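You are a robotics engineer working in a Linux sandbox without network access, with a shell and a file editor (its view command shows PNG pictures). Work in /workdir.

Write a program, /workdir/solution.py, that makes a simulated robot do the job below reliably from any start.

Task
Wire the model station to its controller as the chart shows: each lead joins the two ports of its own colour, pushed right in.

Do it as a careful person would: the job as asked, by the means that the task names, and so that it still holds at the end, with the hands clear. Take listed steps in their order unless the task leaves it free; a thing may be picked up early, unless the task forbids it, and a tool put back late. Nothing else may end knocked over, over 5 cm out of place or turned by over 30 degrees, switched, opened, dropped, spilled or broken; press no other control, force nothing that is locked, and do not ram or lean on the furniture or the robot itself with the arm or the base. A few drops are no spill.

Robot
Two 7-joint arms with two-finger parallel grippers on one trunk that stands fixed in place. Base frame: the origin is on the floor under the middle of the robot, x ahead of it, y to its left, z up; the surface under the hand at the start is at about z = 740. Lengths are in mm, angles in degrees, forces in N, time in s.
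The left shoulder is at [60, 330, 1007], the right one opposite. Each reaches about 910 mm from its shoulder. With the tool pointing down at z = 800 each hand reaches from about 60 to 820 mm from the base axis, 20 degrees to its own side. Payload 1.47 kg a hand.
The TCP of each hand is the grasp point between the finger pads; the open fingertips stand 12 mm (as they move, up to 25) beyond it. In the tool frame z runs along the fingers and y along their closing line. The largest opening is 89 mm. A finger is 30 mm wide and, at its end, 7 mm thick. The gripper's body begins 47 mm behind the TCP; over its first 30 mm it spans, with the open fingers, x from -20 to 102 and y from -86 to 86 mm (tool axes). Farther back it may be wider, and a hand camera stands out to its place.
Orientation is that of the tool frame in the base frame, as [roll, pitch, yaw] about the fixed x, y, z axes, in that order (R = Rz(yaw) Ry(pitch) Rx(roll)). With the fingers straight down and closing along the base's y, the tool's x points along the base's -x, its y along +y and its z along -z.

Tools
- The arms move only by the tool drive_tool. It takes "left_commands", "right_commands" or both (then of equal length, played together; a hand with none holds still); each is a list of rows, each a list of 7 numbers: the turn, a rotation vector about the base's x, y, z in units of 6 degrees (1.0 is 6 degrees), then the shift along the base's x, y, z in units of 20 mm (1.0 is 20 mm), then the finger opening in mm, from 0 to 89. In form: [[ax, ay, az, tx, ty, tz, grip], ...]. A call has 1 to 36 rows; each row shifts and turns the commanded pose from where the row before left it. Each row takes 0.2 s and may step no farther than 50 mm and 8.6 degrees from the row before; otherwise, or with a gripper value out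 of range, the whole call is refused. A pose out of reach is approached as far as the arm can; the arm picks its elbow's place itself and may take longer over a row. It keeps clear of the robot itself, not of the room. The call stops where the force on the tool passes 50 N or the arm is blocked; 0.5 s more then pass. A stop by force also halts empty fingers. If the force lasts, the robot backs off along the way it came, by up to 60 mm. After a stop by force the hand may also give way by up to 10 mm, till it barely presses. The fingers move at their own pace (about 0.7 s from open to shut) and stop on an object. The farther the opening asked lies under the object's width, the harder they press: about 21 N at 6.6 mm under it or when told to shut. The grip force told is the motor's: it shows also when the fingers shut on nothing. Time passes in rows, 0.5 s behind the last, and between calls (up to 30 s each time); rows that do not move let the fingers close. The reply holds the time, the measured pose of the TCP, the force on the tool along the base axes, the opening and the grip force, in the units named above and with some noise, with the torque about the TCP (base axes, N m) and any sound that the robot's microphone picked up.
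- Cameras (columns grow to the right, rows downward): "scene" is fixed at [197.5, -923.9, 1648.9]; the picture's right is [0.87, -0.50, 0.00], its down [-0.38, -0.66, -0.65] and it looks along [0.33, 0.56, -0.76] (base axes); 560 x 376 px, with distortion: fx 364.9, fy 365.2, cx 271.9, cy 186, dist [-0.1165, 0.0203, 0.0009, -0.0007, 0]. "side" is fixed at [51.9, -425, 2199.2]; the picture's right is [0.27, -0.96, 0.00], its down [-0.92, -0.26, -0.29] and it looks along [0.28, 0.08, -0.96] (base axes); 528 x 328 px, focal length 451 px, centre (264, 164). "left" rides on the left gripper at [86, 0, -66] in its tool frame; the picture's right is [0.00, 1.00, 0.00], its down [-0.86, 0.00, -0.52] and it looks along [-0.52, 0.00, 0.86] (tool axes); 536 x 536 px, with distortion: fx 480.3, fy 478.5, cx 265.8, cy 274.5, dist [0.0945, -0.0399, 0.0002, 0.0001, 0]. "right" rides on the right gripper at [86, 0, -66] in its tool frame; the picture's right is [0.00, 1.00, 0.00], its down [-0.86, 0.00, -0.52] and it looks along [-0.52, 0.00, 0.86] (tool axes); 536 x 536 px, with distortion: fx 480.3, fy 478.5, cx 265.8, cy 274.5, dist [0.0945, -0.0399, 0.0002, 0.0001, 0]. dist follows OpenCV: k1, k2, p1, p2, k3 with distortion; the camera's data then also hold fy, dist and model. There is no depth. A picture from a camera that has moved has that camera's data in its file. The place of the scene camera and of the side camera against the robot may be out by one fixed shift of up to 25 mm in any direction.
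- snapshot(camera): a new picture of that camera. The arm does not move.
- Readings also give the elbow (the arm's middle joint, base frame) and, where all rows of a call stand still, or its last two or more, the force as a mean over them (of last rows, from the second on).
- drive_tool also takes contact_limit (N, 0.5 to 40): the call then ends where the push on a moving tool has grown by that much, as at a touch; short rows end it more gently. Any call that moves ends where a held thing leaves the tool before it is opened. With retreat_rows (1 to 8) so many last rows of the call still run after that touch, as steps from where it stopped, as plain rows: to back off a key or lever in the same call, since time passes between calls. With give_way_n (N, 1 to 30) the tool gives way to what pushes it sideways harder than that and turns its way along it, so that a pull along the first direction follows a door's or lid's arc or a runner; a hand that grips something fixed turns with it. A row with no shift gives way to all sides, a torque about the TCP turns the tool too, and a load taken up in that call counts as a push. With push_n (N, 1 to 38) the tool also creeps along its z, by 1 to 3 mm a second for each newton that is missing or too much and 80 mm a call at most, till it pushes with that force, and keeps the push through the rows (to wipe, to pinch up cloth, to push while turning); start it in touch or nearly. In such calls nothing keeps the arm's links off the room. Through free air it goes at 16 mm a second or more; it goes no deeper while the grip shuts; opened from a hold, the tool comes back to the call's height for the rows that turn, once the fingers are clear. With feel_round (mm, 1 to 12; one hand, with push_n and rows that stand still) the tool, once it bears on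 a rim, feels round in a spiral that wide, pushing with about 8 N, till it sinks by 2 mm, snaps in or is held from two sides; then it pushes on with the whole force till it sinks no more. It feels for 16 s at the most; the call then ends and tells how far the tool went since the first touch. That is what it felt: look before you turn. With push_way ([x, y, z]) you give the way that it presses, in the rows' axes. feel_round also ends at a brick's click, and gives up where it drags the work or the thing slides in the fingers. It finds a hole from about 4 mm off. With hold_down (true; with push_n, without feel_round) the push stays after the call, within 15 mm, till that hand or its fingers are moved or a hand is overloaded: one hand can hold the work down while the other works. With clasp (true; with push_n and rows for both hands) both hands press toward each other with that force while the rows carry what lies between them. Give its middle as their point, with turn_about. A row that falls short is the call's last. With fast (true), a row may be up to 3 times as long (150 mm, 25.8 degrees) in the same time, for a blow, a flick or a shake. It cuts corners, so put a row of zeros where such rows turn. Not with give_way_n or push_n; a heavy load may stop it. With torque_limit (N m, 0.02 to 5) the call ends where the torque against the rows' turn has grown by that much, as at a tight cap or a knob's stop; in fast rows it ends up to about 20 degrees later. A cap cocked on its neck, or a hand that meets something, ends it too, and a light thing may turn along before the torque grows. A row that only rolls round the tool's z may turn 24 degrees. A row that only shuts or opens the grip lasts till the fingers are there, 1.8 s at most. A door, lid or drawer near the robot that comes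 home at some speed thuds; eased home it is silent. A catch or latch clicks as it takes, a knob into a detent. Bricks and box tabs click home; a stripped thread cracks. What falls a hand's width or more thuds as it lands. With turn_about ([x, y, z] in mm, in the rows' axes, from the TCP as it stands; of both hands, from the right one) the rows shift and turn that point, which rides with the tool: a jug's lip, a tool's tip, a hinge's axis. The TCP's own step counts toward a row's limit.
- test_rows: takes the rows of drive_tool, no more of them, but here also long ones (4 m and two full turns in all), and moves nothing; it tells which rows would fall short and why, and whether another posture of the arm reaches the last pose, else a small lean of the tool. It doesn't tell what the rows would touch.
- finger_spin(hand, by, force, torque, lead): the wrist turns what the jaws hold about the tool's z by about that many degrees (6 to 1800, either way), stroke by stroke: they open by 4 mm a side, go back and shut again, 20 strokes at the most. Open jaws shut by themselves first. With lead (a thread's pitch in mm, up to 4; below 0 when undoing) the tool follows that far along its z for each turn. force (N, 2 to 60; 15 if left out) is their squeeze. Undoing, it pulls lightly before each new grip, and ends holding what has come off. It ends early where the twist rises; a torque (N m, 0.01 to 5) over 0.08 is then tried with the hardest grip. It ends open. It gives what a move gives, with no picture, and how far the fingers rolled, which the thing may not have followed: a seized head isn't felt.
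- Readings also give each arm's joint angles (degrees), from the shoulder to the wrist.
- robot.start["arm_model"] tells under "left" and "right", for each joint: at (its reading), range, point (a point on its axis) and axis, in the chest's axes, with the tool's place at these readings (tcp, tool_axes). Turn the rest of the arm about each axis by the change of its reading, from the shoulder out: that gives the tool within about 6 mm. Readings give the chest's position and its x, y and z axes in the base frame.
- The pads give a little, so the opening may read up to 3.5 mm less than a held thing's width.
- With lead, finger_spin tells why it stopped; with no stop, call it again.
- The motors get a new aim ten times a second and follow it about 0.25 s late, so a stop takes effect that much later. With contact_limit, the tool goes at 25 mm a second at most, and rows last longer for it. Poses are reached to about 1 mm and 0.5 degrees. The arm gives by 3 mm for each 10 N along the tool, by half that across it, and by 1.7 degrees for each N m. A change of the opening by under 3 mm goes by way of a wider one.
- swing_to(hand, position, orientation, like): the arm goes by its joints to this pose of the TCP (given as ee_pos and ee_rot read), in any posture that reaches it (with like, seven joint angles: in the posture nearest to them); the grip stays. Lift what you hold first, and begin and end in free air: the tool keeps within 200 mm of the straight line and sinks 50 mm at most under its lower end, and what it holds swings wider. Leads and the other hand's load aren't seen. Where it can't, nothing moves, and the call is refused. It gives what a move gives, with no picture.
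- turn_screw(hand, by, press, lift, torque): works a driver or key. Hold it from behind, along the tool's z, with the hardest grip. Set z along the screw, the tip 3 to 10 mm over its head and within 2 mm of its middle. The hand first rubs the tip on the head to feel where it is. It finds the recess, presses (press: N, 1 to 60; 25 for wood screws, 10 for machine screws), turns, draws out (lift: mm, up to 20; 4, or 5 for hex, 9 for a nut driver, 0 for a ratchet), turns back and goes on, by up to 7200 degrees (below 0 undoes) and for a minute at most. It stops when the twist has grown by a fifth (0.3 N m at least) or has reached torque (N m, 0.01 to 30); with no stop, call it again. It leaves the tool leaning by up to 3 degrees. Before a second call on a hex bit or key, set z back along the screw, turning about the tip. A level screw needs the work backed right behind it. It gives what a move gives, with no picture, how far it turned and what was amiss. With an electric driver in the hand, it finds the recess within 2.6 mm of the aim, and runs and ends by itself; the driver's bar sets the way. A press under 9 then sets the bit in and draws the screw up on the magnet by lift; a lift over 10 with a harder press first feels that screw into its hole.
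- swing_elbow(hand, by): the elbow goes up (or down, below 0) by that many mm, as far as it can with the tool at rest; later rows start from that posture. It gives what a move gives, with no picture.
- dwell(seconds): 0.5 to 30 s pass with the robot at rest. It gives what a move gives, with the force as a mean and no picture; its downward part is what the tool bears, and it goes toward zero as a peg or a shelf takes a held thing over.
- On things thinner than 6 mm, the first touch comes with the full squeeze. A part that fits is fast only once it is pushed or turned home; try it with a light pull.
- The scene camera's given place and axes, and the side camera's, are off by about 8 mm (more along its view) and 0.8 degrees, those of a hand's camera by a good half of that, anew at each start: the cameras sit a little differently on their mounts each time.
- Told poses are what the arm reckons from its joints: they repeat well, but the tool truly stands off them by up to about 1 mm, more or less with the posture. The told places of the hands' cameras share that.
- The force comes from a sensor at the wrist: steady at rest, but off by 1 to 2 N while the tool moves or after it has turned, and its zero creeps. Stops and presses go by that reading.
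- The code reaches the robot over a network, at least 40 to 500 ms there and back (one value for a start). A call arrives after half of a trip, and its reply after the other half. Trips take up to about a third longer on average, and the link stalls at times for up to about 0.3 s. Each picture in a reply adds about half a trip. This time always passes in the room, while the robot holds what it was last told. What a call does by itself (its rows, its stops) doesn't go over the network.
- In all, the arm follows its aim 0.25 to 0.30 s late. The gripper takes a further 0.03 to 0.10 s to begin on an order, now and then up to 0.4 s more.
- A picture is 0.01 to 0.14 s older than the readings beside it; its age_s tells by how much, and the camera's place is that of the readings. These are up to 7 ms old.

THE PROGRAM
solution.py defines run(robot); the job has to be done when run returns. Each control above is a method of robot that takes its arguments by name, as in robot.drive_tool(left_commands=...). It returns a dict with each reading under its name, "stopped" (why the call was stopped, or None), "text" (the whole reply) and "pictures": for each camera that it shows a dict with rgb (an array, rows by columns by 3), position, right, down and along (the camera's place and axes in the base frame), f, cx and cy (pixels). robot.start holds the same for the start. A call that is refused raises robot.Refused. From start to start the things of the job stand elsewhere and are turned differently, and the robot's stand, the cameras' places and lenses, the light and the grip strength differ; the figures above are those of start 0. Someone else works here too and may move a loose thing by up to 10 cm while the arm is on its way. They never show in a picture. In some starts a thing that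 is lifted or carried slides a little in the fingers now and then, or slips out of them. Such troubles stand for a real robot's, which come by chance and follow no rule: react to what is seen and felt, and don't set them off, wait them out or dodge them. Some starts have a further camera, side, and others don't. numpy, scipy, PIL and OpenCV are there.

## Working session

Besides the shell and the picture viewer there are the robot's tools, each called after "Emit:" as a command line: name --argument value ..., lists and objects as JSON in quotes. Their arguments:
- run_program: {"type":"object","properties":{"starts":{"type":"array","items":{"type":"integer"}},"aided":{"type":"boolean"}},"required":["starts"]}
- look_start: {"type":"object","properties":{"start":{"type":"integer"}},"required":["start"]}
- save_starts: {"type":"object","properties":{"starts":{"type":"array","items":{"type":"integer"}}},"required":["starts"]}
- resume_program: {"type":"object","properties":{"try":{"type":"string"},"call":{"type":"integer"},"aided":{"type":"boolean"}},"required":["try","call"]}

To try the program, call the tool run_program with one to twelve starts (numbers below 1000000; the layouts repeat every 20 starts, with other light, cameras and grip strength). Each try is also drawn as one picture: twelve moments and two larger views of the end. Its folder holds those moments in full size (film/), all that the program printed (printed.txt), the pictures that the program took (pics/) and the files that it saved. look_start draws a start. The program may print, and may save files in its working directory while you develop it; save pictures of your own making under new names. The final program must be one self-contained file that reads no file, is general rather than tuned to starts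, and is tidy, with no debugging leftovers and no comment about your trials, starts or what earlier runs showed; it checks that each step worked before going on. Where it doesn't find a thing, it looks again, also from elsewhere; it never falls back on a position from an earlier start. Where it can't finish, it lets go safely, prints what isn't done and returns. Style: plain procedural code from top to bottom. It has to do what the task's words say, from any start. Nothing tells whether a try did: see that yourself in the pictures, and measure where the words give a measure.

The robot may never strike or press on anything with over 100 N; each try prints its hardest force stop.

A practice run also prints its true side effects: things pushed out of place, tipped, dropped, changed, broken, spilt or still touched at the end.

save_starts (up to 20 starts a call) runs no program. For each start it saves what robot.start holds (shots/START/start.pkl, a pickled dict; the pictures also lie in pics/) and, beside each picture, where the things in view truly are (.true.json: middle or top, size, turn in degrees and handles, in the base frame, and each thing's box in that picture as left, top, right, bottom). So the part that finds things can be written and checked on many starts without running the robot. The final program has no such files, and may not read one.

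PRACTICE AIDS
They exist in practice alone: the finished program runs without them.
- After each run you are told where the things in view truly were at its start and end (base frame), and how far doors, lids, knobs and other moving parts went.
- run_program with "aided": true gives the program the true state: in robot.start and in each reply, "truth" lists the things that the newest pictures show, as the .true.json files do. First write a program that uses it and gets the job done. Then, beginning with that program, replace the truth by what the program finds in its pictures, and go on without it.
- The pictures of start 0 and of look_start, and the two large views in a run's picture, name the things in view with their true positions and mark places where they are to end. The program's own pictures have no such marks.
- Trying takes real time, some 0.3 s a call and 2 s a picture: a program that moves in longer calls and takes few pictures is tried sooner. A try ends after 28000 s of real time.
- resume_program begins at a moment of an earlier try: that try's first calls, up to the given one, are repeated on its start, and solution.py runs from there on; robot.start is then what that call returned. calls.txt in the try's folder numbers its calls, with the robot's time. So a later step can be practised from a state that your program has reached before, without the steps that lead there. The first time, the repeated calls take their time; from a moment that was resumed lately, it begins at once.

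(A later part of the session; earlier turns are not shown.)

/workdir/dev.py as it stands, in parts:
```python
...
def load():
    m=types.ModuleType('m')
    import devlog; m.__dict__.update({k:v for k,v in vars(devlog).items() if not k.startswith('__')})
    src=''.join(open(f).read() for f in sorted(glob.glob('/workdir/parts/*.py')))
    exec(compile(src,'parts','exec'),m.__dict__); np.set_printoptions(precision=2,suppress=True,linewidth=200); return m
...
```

View /workdir/v/m.png

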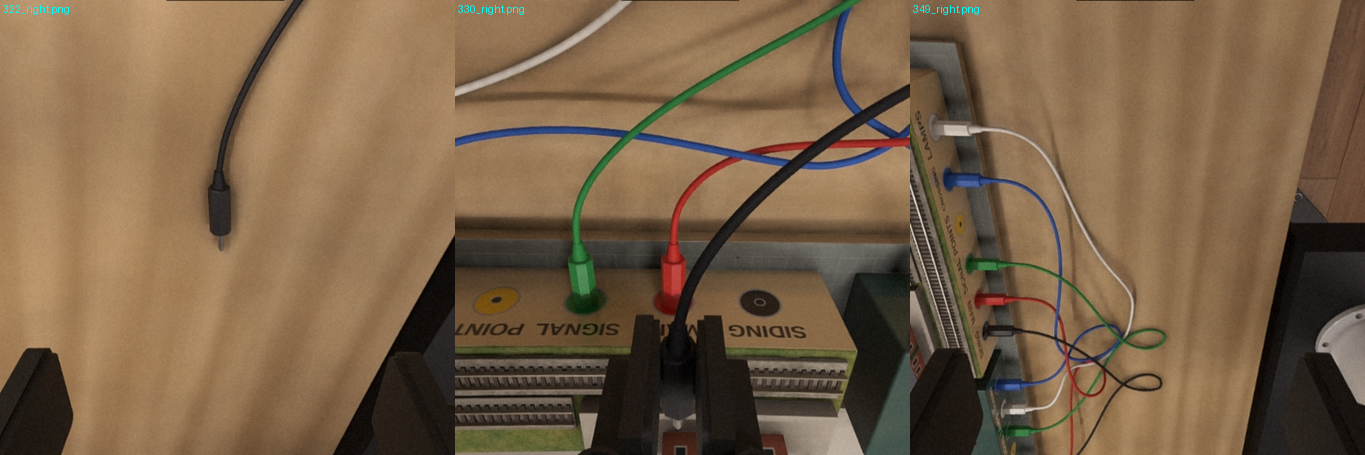

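Emit:
resume_program --try "012_start75" --call 288

```text
start 75: the program ran to its end; ended at 536 s after 5 calls; force stops 0; side effects: black lead station is still touched; picture: runs/013_start75/film.png
truly, at the start (base frame, mm): yellow lead middle [626.0, 54.0, 745.0]; yellow plug middle [733.0, 161.0, 746.0], turned 123.0 degrees; yellow plug middle [755.0, 128.0, 746.0], turned 123.0 degrees; red lead middle [266.0, -50.0, 743.0]; red plug middle [227.0, 96.0, 746.0], turned -177.0 degrees; red plug middle [267.0, 98.0, 746.0], turned -177.0 degrees; blue lead middle [345.0, -56.0, 743.0]; blue plug middle [304.0, 89.0, 746.0], turned -177.0 degrees; blue plug middle [344.0, 92.0, 746.0], turned -177.0 degrees; white lead middle [406.0, -59.0, 742.0]; white plug middle [378.0, 89.0, 746.0], turned 178.0 degrees; white plug middle [418.0, 88.0, 746.0], turned 178.0 degrees; black lead middle [632.0, 343.0, 742.0]; black plug middle [777.0, 386.0, 746.0], turned 94.0 degrees; black plug middle [780.0, 346.0, 746.0], turned 94.0 degrees; green lead middle [745.0, 197.0, 746.0]
truly, at the end (base frame, mm): yellow lead middle [626.0, 55.0, 745.0]; yellow plug middle [732.0, 162.0, 746.0], turned 116.0 degrees; yellow plug middle [755.0, 128.0, 746.0], turned 123.0 degrees; red lead middle [435.0, -257.0, 768.0]; red plug middle [504.0, -430.0, 781.0], turned 86.0 degrees; blue lead middle [427.0, -399.0, 767.0]; blue plug middle [502.0, -568.0, 781.0], turned -91.0 degrees; blue plug middle [507.0, -295.0, 781.0], turned 88.0 degrees; white lead middle [408.0, -419.0, 753.0]; white plug middle [501.0, -614.0, 781.0], turned -91.0 degrees; black lead middle [397.0, -246.0, 761.0]; black plug middle [510.0, -111.0, 781.0], turned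 -92.0 degrees; black plug middle [503.0, -384.0, 782.0], turned 28.0 degrees; green lead middle [397.0, -336.0, 758.0]; green plug middle [504.0, -476.0, 781.0], turned 88.0 degrees; green plug middle [508.0, -203.0, 781.0], turned 89.0 degrees
288 [489.7, -384.4, 803.3] [179.8, -0.4, 179.2] [-0.1, 0.3, -1.3] [0.0, -0.03, 0.0] 12.4 | stopped in row 3 (right hand): it sank and bears again, or is held from two sides; the commanded pose is now the measured one ["right joints allow a turn about the tool's z of: [0.0, -360.0]", 'the right tool went since the first touch: [10.5, -1.8, 3.9]', 'stopped in row 3 (right hand): it sank and bears again, or is held from two sides; the commanded pose is now the measured one']
[ 0.99990252 -0.01396218  0.        ]
289 [492.5, -384.2, 803.2] [179.8, -1.2, 178.8] [-6.8, -0.9, -1.1] [-0.01, 0.14, -0.03] 12.4 | None ["right joints allow a turn about the tool's z of: [0.0, -360.0]", 'the right tool went since the first touch: [2.4, 0.2, -0.1]']
still [492.5, -384.1, 803.1] [179.8, -1.2, 178.8] [-7.1, -0.9, -1.1] [-0.02, 0.12, -0.03] 12.4 | None ["right joints allow a turn about the tool's z of: [0.0, -360.0]"]
```

```bash
cd /workdir; cat > solution.py <<'E'
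import numpy as np, cv2
from scipy.spatial.transform import Rotation
def run(robot):
    def show(tag,r):
        print(tag, r['clock'], r['right_ee_pos'], r['right_ee_rot'], r['right_ft_force'], r['right_ft_torque'], r['right_width'], '|', [l[:90] for l in r['text'].split('\n') if not l.startswith(('left','right_','chest','clock','right joints'))])
    r=robot.start; show('288',r)
    f=np.array([0.9996,-0.027,0])
    r=robot.drive_tool(right_commands=[[0.0]*6+[20.0]]); show('open',r)
    r=robot.drive_tool(right_commands=[[0.0]*7]); show('shut',r)
    r=robot.drive_tool(right_commands=[[0.0]*7]*3,push_n=16,push_way=f.tolist()); show('push',r)
    r=robot.drive_tool(right_commands=[[0.0]*7]*3); show('still',r)
E
```

```text
(no output)
```

Emit:
resume_program --try "012_start75" --call 288

```text
start 75: the program ran to its end; ended at 522 s after 4 calls; force stops 0; side effects: black lead station is still touched; picture: runs/014_start75/film.png
truly, at the start (base frame, mm): yellow lead middle [626.0, 54.0, 745.0]; yellow plug middle [733.0, 161.0, 746.0], turned 123.0 degrees; yellow plug middle [755.0, 128.0, 746.0], turned 123.0 degrees; red lead middle [266.0, -50.0, 743.0]; red plug middle [227.0, 96.0, 746.0], turned -177.0 degrees; red plug middle [267.0, 98.0, 746.0], turned -177.0 degrees; blue lead middle [345.0, -56.0, 743.0]; blue plug middle [304.0, 89.0, 746.0], turned -177.0 degrees; blue plug middle [344.0, 92.0, 746.0], turned -177.0 degrees; white lead middle [406.0, -59.0, 742.0]; white plug middle [378.0, 89.0, 746.0], turned 178.0 degrees; white plug middle [418.0, 88.0, 746.0], turned 178.0 degrees; black lead middle [632.0, 343.0, 742.0]; black plug middle [777.0, 386.0, 746.0], turned 94.0 degrees; black plug middle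 [780.0, 346.0, 746.0], turned 94.0 degrees; green lead middle [745.0, 197.0, 746.0]
truly, at the end (base frame, mm): yellow lead middle [626.0, 55.0, 745.0]; yellow plug middle [732.0, 162.0, 746.0], turned 116.0 degrees; yellow plug middle [755.0, 128.0, 746.0], turned 123.0 degrees; red lead middle [436.0, -258.0, 768.0]; red plug middle [504.0, -430.0, 781.0], turned 86.0 degrees; blue lead middle [427.0, -399.0, 766.0]; blue plug middle [502.0, -568.0, 781.0], turned -91.0 degrees; blue plug middle [507.0, -295.0, 781.0], turned 88.0 degrees; white lead middle [408.0, -419.0, 753.0]; white plug middle [501.0, -614.0, 781.0], turned -91.0 degrees; white plug middle [507.0, -248.0, 781.0], turned 90.0 degrees; black lead middle [398.0, -246.0, 761.0]; black plug middle [505.0, -384.0, 781.0], turned 65.0 degrees; green lead middle [397.0, -336.0, 758.0]; green plug middle [504.0, -476.0, 781.0], turned 90.0 degrees; test plank middle [553.0, -345.0, 797.0], turned -91.0 degrees
288 516.9 [489.7, -384.4, 803.3] [179.8, -0.4, 179.2] [-0.1, 0.3, -1.3] [0.0, -0.03, 0.0] 12.4 | ['the right tool went since the first touch: [10.5, -1.8, 3.9]', 'stopped in row 3 (right hand): it sank and bears again, or is held from two sides; the com']
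open 518.0 [489.8, -384.5, 803.4] [179.8, -0.3, 179.2] [0.0, 0.0, 0.1] [-0.01, 0.0, 0.0] 19.9 | []
shut 519.2 [489.7, -384.5, 803.3] [179.8, -0.3, 179.2] [-0.2, 0.0, 0.1] [0.0, 0.0, 0.0] 12.4 | []
push 520.4 [494.2, -384.5, 803.6] [179.7, -0.9, 179.2] [-11.5, 0.8, 6.4] [-0.01, 0.03, 0.01] 12.4 | ['heard: snap']
still 521.7 [494.3, -384.4, 803.5] [179.7, -1.0, 179.2] [-12.3, 0.3, 6.6] [-0.01, 0.07, 0.0] 12.4 | []
```

```bash
cd /workdir; sed -i "/show('open',r)/d; /show('shut',r)/d" solution.py; cat solution.py | tail -n 5; grep -h " feel " runs/0{09,11}*/log.txt | awk '{print $3,$5,($0~/True/)}' | awk '{k=$1" snap="$3; n[k]++; s[k]=s[k]" "$2} END{for(k in n) print k,n[k],(n[k]<30?s[k]:"")}'; grep -h " feel " runs/0{09,11}*/log.txt | grep -v "True" | cut -c1-170
```

```text
        print(tag, r['clock'], r['right_ee_pos'], r['right_ee_rot'], r['right_ft_force'], r['right_ft_torque'], r['right_width'], '|', [l[:90] for l in r['text'].split('\n') if not l.startswith(('left','right_','chest','clock','right joints'))])
    r=robot.start; show('288',r)
    f=np.array([0.9996,-0.027,0])
    r=robot.drive_tool(right_commands=[[0.0]*7]*3,push_n=16,push_way=f.tolist()); show('push',r)
    r=robot.drive_tool(right_commands=[[0.0]*7]*3); show('still',r)
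20 snap=0 3  5.4 1.7 4.0
20 snap=1 1  -4.4
16 snap=0 4  5.5 3.1 5.3 5.0
16 snap=1 184 
331|599 feel 16 short 5.5 [18.5 -2.7  5.1] -0.9 False  [5.5, -2.1, 5.3]  it sank and bears again, or is held fro
332|616 feel 20 short 5.4 [18.7 -2.8  5.2] -1.3 False  [0.2, -0.1, 0.0] 
523|1058 feel 16 short 3.1 [20.9 -0.8  4.6] -1.2 False  [7.2, -0.9, 4.6]  it sank and bears again, or is held fro
524|1075 feel 20 short 1.7 [22.3 -0.2  4.5] -2.1 False  [1.1, 0.4, 0.1] 
1067|2461 feel 16 short 5.3 [18.3  4.2 -5.6] 0.0 False  [7.3, 2.3, -4.5]  it sank and bears again, or is held fro
1068|2479 feel 20 short 4.0 [19.5  4.8 -5.5] -0.2 False  [1.2, 0.4, 0.1] 
414|998 feel 16 short 5.0 [19.   0.1  0.7] -0.8 False  [9.8, -0.5, 1.1]  it sank and bears again, or is held fro
```

Emit:
resume_program --try "012_start75" --call 288

```text
start 75: the program ran to its end; ended at 519 s after 2 calls; force stops 0; side effects: black lead station is still touched; picture: runs/015_start75/film.png
truly, at the start (base frame, mm): yellow lead middle [626.0, 54.0, 745.0]; yellow plug middle [733.0, 161.0, 746.0], turned 123.0 degrees; yellow plug middle [755.0, 128.0, 746.0], turned 123.0 degrees; red lead middle [266.0, -50.0, 743.0]; red plug middle [227.0, 96.0, 746.0], turned -177.0 degrees; red plug middle [267.0, 98.0, 746.0], turned -177.0 degrees; blue lead middle [345.0, -56.0, 743.0]; blue plug middle [304.0, 89.0, 746.0], turned -177.0 degrees; blue plug middle [344.0, 92.0, 746.0], turned -177.0 degrees; white lead middle [406.0, -59.0, 742.0]; white plug middle [378.0, 89.0, 746.0], turned 178.0 degrees; white plug middle [418.0, 88.0, 746.0], turned 178.0 degrees; black lead middle [632.0, 343.0, 742.0]; black plug middle [777.0, 386.0, 746.0], turned 94.0 degrees; black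 plug middle [780.0, 346.0, 746.0], turned 94.0 degrees; green lead middle [745.0, 197.0, 746.0]
truly, at the end (base frame, mm): yellow lead middle [626.0, 55.0, 745.0]; yellow plug middle [732.0, 162.0, 746.0], turned 116.0 degrees; yellow plug middle [755.0, 128.0, 746.0], turned 123.0 degrees; red lead middle [435.0, -257.0, 768.0]; red plug middle [504.0, -430.0, 781.0], turned 86.0 degrees; blue lead middle [427.0, -399.0, 767.0]; blue plug middle [502.0, -568.0, 781.0], turned -91.0 degrees; blue plug middle [507.0, -295.0, 781.0], turned 88.0 degrees; white lead middle [408.0, -419.0, 753.0]; white plug middle [501.0, -614.0, 781.0], turned -91.0 degrees; black lead middle [398.0, -246.0, 761.0]; black plug middle [505.0, -384.0, 782.0], turned 34.0 degrees; green lead middle [397.0, -336.0, 758.0]; green plug middle [504.0, -476.0, 781.0], turned 90.0 degrees; test plank middle [553.0, -345.0, 797.0], turned -91.0 degrees; wiring chart middle [742.0, -396.0, 873.0], turned -94.0 degrees
288 516.9 [489.7, -384.4, 803.3] [179.8, -0.4, 179.2] [-0.1, 0.3, -1.3] [0.0, -0.03, 0.0] 12.4 | ['the right tool went since the first touch: [10.5, -1.8, 3.9]', 'stopped in row 3 (right hand): it sank and bears again, or is held from two sides; the com']
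push 518.1 [493.3, -384.5, 802.7] [179.7, -0.9, 179.1] [-10.8, 0.6, 5.3] [-0.02, 0.0, 0.0] 12.4 | ['heard: snap']
still 519.3 [493.7, -384.5, 802.6] [179.7, -0.9, 179.1] [-9.8, 0.7, 5.0] [-0.01, 0.04, 0.0] 12.4 | []
```

```bash
cd /workdir; cat > solution.py <<'E'
import numpy as np, cv2
def run(robot):
    def show(tag,r):
        print(tag, r['clock'], r['right_ee_pos'], r['right_ee_rot'], r['right_ft_force'], r['right_width'], '|', [l[:90] for l in r['text'].split('\n') if not l.startswith(('left','right_','chest','clock','right joints'))])
    f=np.array([0.9996,-0.027,0])
    r=robot.drive_tool(right_commands=[[0.0]*6+[20.0]])
    r=robot.drive_tool(right_commands=[[0.0]*7]); show('shut',r)
    r=robot.drive_tool(right_commands=[[0.0]*7]*3,push_n=16,push_way=f.tolist(),feel_round=5); show('push',r)
    r=robot.drive_tool(right_commands=[[0,0,0,-0.25,0,0,0]]*6,contact_limit=12); show('pull',r)
E
```

```text
(no output)
```

Emit:
resume_program --try "012_start75" --call 288

```text
start 75: the program ran to its end; ended at 526 s after 4 calls; force stops 0; side effects: black lead station is still touched; picture: runs/016_start75/film.png
truly, at the start (base frame, mm): yellow lead middle [626.0, 54.0, 745.0]; yellow plug middle [733.0, 161.0, 746.0], turned 123.0 degrees; yellow plug middle [755.0, 128.0, 746.0], turned 123.0 degrees; red lead middle [266.0, -50.0, 743.0]; red plug middle [227.0, 96.0, 746.0], turned -177.0 degrees; red plug middle [267.0, 98.0, 746.0], turned -177.0 degrees; blue lead middle [345.0, -56.0, 743.0]; blue plug middle [304.0, 89.0, 746.0], turned -177.0 degrees; blue plug middle [344.0, 92.0, 746.0], turned -177.0 degrees; white lead middle [406.0, -59.0, 742.0]; white plug middle [378.0, 89.0, 746.0], turned 178.0 degrees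; white plug middle [418.0, 88.0, 746.0], turned 178.0 degrees; black lead middle [632.0, 343.0, 742.0]; black plug middle [777.0, 386.0, 746.0], turned 94.0 degrees; black plug middle [780.0, 346.0, 746.0], turned 94.0 degrees; green lead middle [745.0, 197.0, 746.0]
truly, at the end (base frame, mm): yellow lead middle [626.0, 55.0, 745.0]; yellow plug middle [732.0, 162.0, 746.0], turned 116.0 degrees; yellow plug middle [755.0, 128.0, 746.0], turned 123.0 degrees; red lead middle [435.0, -257.0, 768.0]; red plug middle [504.0, -430.0, 781.0], turned 86.0 degrees; blue lead middle [427.0, -399.0, 767.0]; blue plug middle [502.0, -568.0, 781.0], turned -91.0 degrees; blue plug middle [507.0, -295.0, 781.0], turned 88.0 degrees; white lead middle [408.0, -419.0, 753.0]; white plug middle [501.0, -614.0, 781.0], turned -91.0 degrees; black lead middle [390.0, -241.0, 759.0]; black plug middle [476.0, -385.0, 781.0], turned 20.0 degrees; green lead middle [397.0, -336.0, 758.0]; green plug middle [504.0, -476.0, 781.0], turned 90.0 degrees; test plank middle [553.0, -345.0, 797.0], turned -91.0 degrees; wiring chart middle [742.0, -396.0, 873.0], turned -94.0 degrees
shut 519.2 [489.7, -384.5, 803.3] [179.8, -0.3, 179.2] [-0.2, 0.0, 0.1] 12.4 | []
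push 523.6 [494.7, -384.7, 804.2] [179.0, -2.1, 179.1] [0.0, 0.1, -0.1] 12.4 | ['the right tool went since the first touch: [4.6, -0.3, 0.6]', 'heard: snap', 'stopped in row 3 (right hand): it sank and bears again, or is held from two sides; the com']
pull 525.5 [465.2, -385.1, 803.3] [179.0, -2.2, 179.2] [0.1, 0.0, 0.5] 12.4 | ['heard: pop']
```

```bash
cd /workdir; grep -o "heard: [a-z ,]*" runs/0{07,08,09,10,11}*/log.txt | sed 's/.log.txt//' | sort | uniq -c; grep -h -B4 -A2 "heard: pop" runs/0{07,08,09,10,11}*/log.txt | cut -c1-170 | head -60; grep -h " pull " runs/0{09,11}*/log.txt | sed 's/\[/ /' | awk '{print $5}' | sort -n | awk '{a[NR]=$1} END{print a[1],a[int(NR/10)],a[int(NR/2)],a[int(NR*.9)],a[NR],NR}'
```

```text
      1 runs/011_start1011:heard: thud
      1 runs/011_start1014:heard: thud
      1 runs/011_start1015:heard: thud
-1.6 3.7 4.6 6.2 9.5 186
```

```bash
cd /workdir; python3 - <<'E'
import pickle,numpy as np
p,f=pickle.load(open('runs/009_start21/ports.pkl','rb')); print(f,{k:v.round().tolist() for k,v in p.items() if k[1] in('blue','white')})
E
cat > solution.py <<'E'
import numpy as np, cv2
from scipy.spatial.transform import Rotation
def run(robot):
    def show(tag,r):
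        print(tag, r['clock'], r['right_ee_pos'], r['right_ee_rot'][2], r['right_ft_force'], r['right_width'], r['stopped'] and 'STOP', [l[:60] for l in r['text'].split('\n') if l.startswith('heard')])
    r=robot.start; show('126',r)
    robot.snapshot(camera='scene')
    p=np.array(r['right_ee_pos']); yaw=r['right_ee_rot'][2]
    pts=[np.array([370,-300,880.]),np.array([455,-560,880.])]
    turn=(180-yaw+180)%360-180
    for q in pts:
        for k in range(4):
            d=(q-p)/4/15/20
            r=robot.drive_tool(right_commands=[[0,0,turn/8/15/6,*d.tolist(),0]]*15,contact_limit=6); show('leg',r)
            if k%2: robot.snapshot(camera='scene')
            if r['stopped']: robot.snapshot(camera='scene'); robot.snapshot(camera='right'); return
        p=q
    robot.snapshot(camera='right')
E
```

```text
-0.850660953301657 {('controller', 'white'): [508.0, -167.0, 780.0], ('controller', 'blue'): [507.0, -214.0, 780.0], ('station', 'blue'): [503.0, -488.0, 779.0], ('station', 'white'): [502.0, -534.0, 779.0]}
```

Emit:
resume_program --try "012_start61" --call 126

```text
start 61: the program ran to its end; ended at 298 s after 14 calls; force stops 0; side effects: blue lead station is still touched; picture: runs/017_start61/film.png
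truly, at the start (base frame, mm): yellow lead middle [593.0, 200.0, 742.0]; yellow plug middle [743.0, 187.0, 746.0], turned 72.0 degrees; yellow plug middle [731.0, 148.0, 746.0], turned 73.0 degrees; red lead middle [255.0, -91.0, 744.0]; red plug middle [225.0, 57.0, 746.0], turned 179.0 degrees; red plug middle [265.0, 57.0, 746.0], turned 179.0 degrees; blue lead middle [333.0, -84.0, 743.0]; blue plug middle [309.0, 65.0, 746.0], turned 177.0 degrees; blue plug middle [349.0, 63.0, 746.0], turned 177.0 degrees; white lead middle [350.0, -32.0, 743.0]; white plug middle [392.0, 112.0, 746.0], turned 154.0 degrees; white plug middle [428.0, 95.0, 746.0], turned 154.0 degrees; black lead middle [656.0, 392.0, 740.0]; black plug middle [800.0, 349.0, 746.0], turned 64.0 degrees; black plug middle [783.0, 313.0, 746.0], turned 64.0 degrees; green lead middle [750.0, 136.0, 742.0]
truly, at the end (base frame, mm): yellow lead middle [593.0, 200.0, 742.0]; yellow plug middle [743.0, 187.0, 746.0], turned 72.0 degrees; yellow plug middle [731.0, 148.0, 746.0], turned 73.0 degrees; red lead middle [425.0, -168.0, 765.0]; red plug middle [494.0, -349.0, 781.0], turned 87.0 degrees; red plug middle [501.0, 17.0, 781.0], turned 88.0 degrees; blue lead middle [448.0, -370.0, 809.0]; blue plug middle [496.0, -214.0, 781.0], turned 91.0 degrees; blue plug middle [461.0, -556.0, 856.0], turned -90.0 degrees; white lead middle [460.0, -355.0, 780.0]; white plug middle [491.0, -533.0, 781.0], turned 88.0 degrees; white plug middle [497.0, -168.0, 781.0], turned 90.0 degrees; black lead middle [656.0, 392.0, 740.0]; black plug middle [800.0, 349.0, 746.0], turned 64.0 degrees; black plug middle [783.0, 313.0, 746.0], turned 64.0 degrees; green lead middle [750.0, 136.0, 742.0]
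126 262.0 [374.5, -147.8, 880.4] -89.2 [0.0, 0.1, -0.2] 12.0 None []
leg 266.6 [373.3, -185.1, 880.5] -100.6 [-0.1, -0.4, -0.1] 12.0 None []
leg 270.6 [371.8, -222.9, 880.1] -111.9 [-0.2, 0.4, 0.1] 12.0 None []
leg 275.2 [370.3, -260.0, 880.1] -123.3 [0.0, -0.1, -0.1] 12.0 None []
leg 279.1 [369.0, -298.0, 880.1] -134.8 [0.0, -0.2, -0.1] 12.0 None []
leg 283.7 [389.9, -362.1, 880.9] -146.2 [-0.1, 0.3, -0.5] 12.0 None []
leg 287.7 [410.8, -427.1, 880.3] -157.6 [0.2, 0.8, -0.4] 12.0 None []
leg 292.2 [432.3, -490.8, 880.2] -169.0 [0.0, 1.6, -0.8] 12.0 None []
leg 296.2 [453.0, -555.9, 880.5] 179.7 [0.0, 1.3, -0.6] 12.0 None []
```

```bash
cd /workdir; ls runs/017_start61/pics/*.png; python3 - <<'E'
import cv2,numpy as np,glob
fs=sorted(glob.glob('runs/017_start61/pics/*scene.png'))[-5:]
ims=[cv2.imread(f) for f in fs]
h,w=ims[0].shape[:2]
ims=[cv2.resize(i[int(.3*h):int(.95*h),int(.22*w):int(.77*w)],(480,400),interpolation=cv2.INTER_CUBIC) for i in ims]
ims.append(cv2.resize(cv2.imread(sorted(glob.glob('runs/017_start61/pics/*right.png'))[-1]),(480,400)))
cv2.imwrite('v/m.png',np.vstack([np.hstack(ims[:3]),np.hstack(ims[3:])]))
E
```

```text
runs/017_start61/pics/158_scene.png
runs/017_start61/pics/161_scene.png
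runs/017_start61/pics/164_scene.png
runs/017_start61/pics/167_scene.png
runs/017_start61/pics/170_scene.png
runs/017_start61/pics/171_right.png
```

View /workdir/v/m.png

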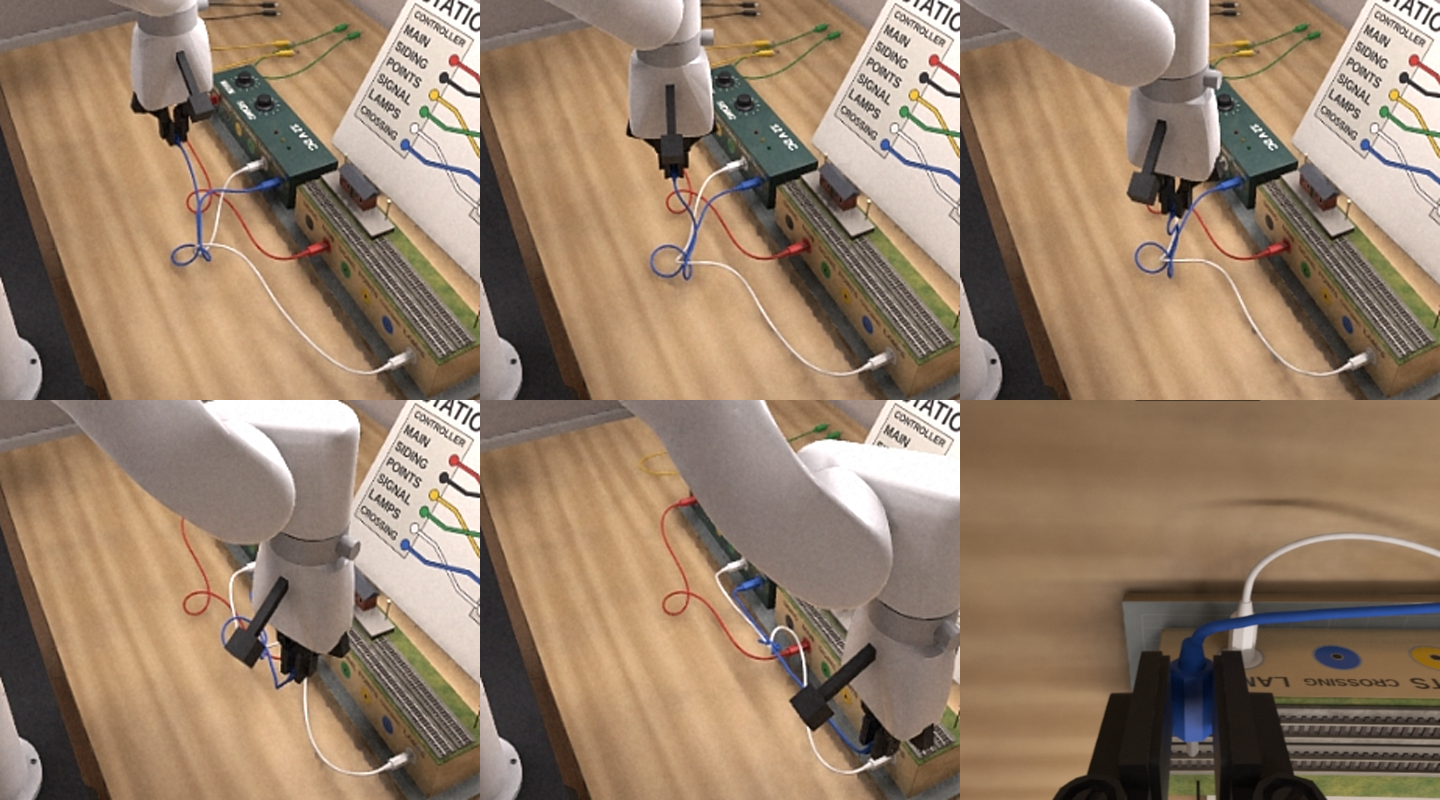

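```bash
cd /workdir; for f in runs/0{09,11}*/log.txt; do awk -v f=$f '/>> drive_tool.*stopped/{s=$1; getline; if($2!="touch") print f,s,"->",substr($0,1,70)}' $f; done | sed 's/runs.//; s/.log.txt//' | head -50; grep -h "laid\|shifted" runs/0{09,11}*/log.txt | awk '{print $2,$3}' | sort | uniq -c;  grep -h " shut " runs/0{09,11}*/log.txt | sed 's/[][]/ /g' | awk '{print sqrt($4*$4+$5*$5+$6*$6)}' | sort -n | awk '{a[NR]=$1} END{print a[1],a[int(NR/2)],a[int(NR*.9)],a[int(NR*.97)],a[NR],NR}'
```

```text
011_start1011 155|271 -> 155|273 shifted False 2.8 [ 293.4 -574.4  815. ]
011_start1011 1018|2194 -> 1018|2197 shifted False 2.4 [360.6 143.6 815. ]
011_start1012 168|307 -> 168|309 shifted False 2.9 [ 263.8 -457.4  815. ]
011_start1012 201|387 -> 201|388 shifted False 3.8 [ 263.8 -457.4  815. ]
011_start1012 784|1798 -> 784|1801 shifted False 4.5 [ 327.2 -183.   815. ]
011_start1012 785|1801 -> 790|1815 search right [('white', 4, [(392, -187, -177, 0.83, 1)])]
011_start1012 798|1835 -> 799|1839 pinched 0.0 [ -3.5 -36.9   0.9]
011_start1012 810|1855 -> 810|1857 shifted False 1.6 [ 349.  -211.7  815. ]
011_start1012 893|2056 -> 893|2058 shifted False 2.9 [ 215.1 -303.2  815. ]
011_start1012 938|2151 -> 938|2152 shifted False 4.5 [ 216.8 -211.   815. ]
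011_start1012 970|2226 -> 970|2229 shifted False 2.9 [192.  212.5 815. ]
011_start1012 1117|2568 -> 1117|2571 shifted False 2.9 [249.1 132.3 815. ]
011_start1012 1151|2656 -> 1151|2657 shifted False 2.9 [223.5 157.7 815. ]
011_start1014 66|131 -> 66|134 down [0.2 0.3 2.4] 24 0
011_start1014 92|179 -> 92|181 down [0.2 0.1 1.6] 30 0
011_start1014 118|228 -> 118|230 down [0.3 0.5 0.8] 30 0
011_start1015 64|134 -> 64|136 down [ 0.1 -1.   1.1] 30 0
011_start1015 649|1604 -> 649|1607 shifted False 2.0 [ 312.7 -120.7  815. ]
011_start1015 680|1692 -> 680|1695 shifted False 2.0 [ 312.7 -120.7  815. ]
011_start1015 695|1726 -> 695|1729 shifted False 2.0 [313.2 -90.7 815. ]
011_start1015 720|1780 -> 720|1782 shifted False 2.0 [234.2 -29.4 815. ]
011_start1015 745|1834 -> 745|1836 shifted False 4.4 [ 332.7 -121.   815. ]
011_start1015 777|1919 -> 777|1921 shifted False 2.4 [ 292.7 -120.4  815. ]
011_start1015 792|1953 -> 792|1956 shifted False 2.0 [233.7 -59.4 815. ]
011_start1015 807|1987 -> 807|1990 shifted False 2.0 [233.7 -59.4 815. ]
011_start1015 822|2022 -> 822|2025 shifted False 2.0 [274.7  -0.1 815. ]
011_start1015 854|2108 -> 854|2111 shifted False 2.0 [274.7  -0.1 815. ]
011_start1015 903|2242 -> 903|2244 shifted False 2.7 [235.2  30.6 815. ]
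011_start1015 919|2279 -> 919|2282 shifted False 2.4 [235.7  60.6 815. ]
     48 laid True
     23 shifted False
     48 shifted True
0 0.3 0.591608 0.72111 2.77489 201
```

```bash
cd /workdir; grep -h ">>" runs/0*/log.txt | grep -v "force on the tool changed" | cut -d' ' -f2- | sed 's/[0-9.-]\+/N/g' | cut -c1-260 | sort | uniq -c | sort -rn | head; grep -h REFUSED runs/0{09,11}*/log.txt | cut -d' ' -f2- | sed 's/[0-9.-]\+/N/g' | cut -c1-120 | sort | uniq -c | sort -rn | head -5; cat dev.py; grep -h " plan " runs/0{09,11}*/log.txt | sed "s/.*hand='\([a-z]*\)', start=\([0-9.-]*\), end=\([0-9.-]*\).*/\1 \2 \3/" | awk 'NF==3{d=$3-$2; b=int((d+1000+22.5)/45)*45-1000+10; n[$1" turn~"int(d/45)*45" end~"int(($3+400)/360-1)*360]++} END{for(k in n) print k,n[k]}' | sort
```

```text
      7    >> drive_tool ['left hand out of reach, approached as far as the arm can: row N (row N: the arm is stretched; short by N mm and N degrees)']
      4   >> ["right joints allow a turn about the tool's z of: [N, N]"]
      4   >> ["right joints allow a turn about the tool's z of: [N, N]", 'the right tool went since the first touch: [N, N, N]', 'heard: snap', 'stopped in row N (right hand): it sank and bears again, or is held from two sides; the commanded pose is now the measured o
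      4    >> drive_tool ['right hand out of reach, approached as far as the arm can: row N (row N: the arm would meet the other arm; short by N mm and N degrees)']
      2    >> drive_tool ['heard: thud']
      1    >> swing_to ['heard: thud']
      1    >> drive_tool ['stopped in row N (left hand): the held thing left the tool; the commanded pose is now the measured one']
      1    >> drive_tool ["left hand out of reach, approached as far as the arm can: row N (row N: the arm can't take that pose from this posture; short by N mm and N degree"]
      2 REFUSED swing_to it found no way there; nothing moved {'position': array([ N, N,  N]), 'like': array([  N,    N, N,  N, 
      2 REFUSED swing_to it found no way there; nothing moved {'position': array([ N,  N, N]), 'like': array([ N,  N,    N,  N, 
      1 REFUSED swing_to it found no way there; nothing moved {'position': array([N, N, N]), 'like': array([ N,  N, N, N,   N,  
      1 REFUSED swing_to it found no way there; nothing moved {'position': array([N, N, N]), 'like': array([ N,  N,   N,  N,   N
      1 REFUSED swing_to it found no way there; nothing moved {'position': array([ N,  N, N]), 'like': array([ N,   N,  N,  N,  
import glob,pickle,numpy as np,cv2
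import types
def load():
    m=types.ModuleType('m')
    import devlog; m.__dict__.update({k:v for k,v in vars(devlog).items() if not k.startswith('__')})
    src=''.join(open(f).read() for f in sorted(glob.glob('/workdir/parts/*.py')))
    exec(compile(src,'parts','exec'),m.__dict__); np.set_printoptions(precision=2,suppress=True,linewidth=200); return m
def L(f): return pickle.load(open(f,'rb'))
def state(run,n):
    """rig, hand and picture of a saved moment"""
    hand,pic,st=L('%s/s%03d.pkl'%(run,n)); pic['rgb']=cv2.imread('%s/s%03d.png'%(run,n))[...,::-1].copy()
    rig=types.SimpleNamespace(**st)
    rig.robot=types.SimpleNamespace(snapshot=lambda camera:{'pictures':{camera:pic}})
    return rig,hand,pic
left turn~-45 end~0 31
left turn~-90 end~0 35
left turn~0 end~0 1
left turn~45 end~0 1
right turn~-135 end~0 2
right turn~-180 end~0 2
right turn~-225 end~0 3
right turn~-270 end~0 1
right turn~-45 end~0 63
right turn~-90 end~0 84
right turn~0 end~0 2
right turn~135 end~360 2
right turn~45 end~360 2
right turn~90 end~360 4
```

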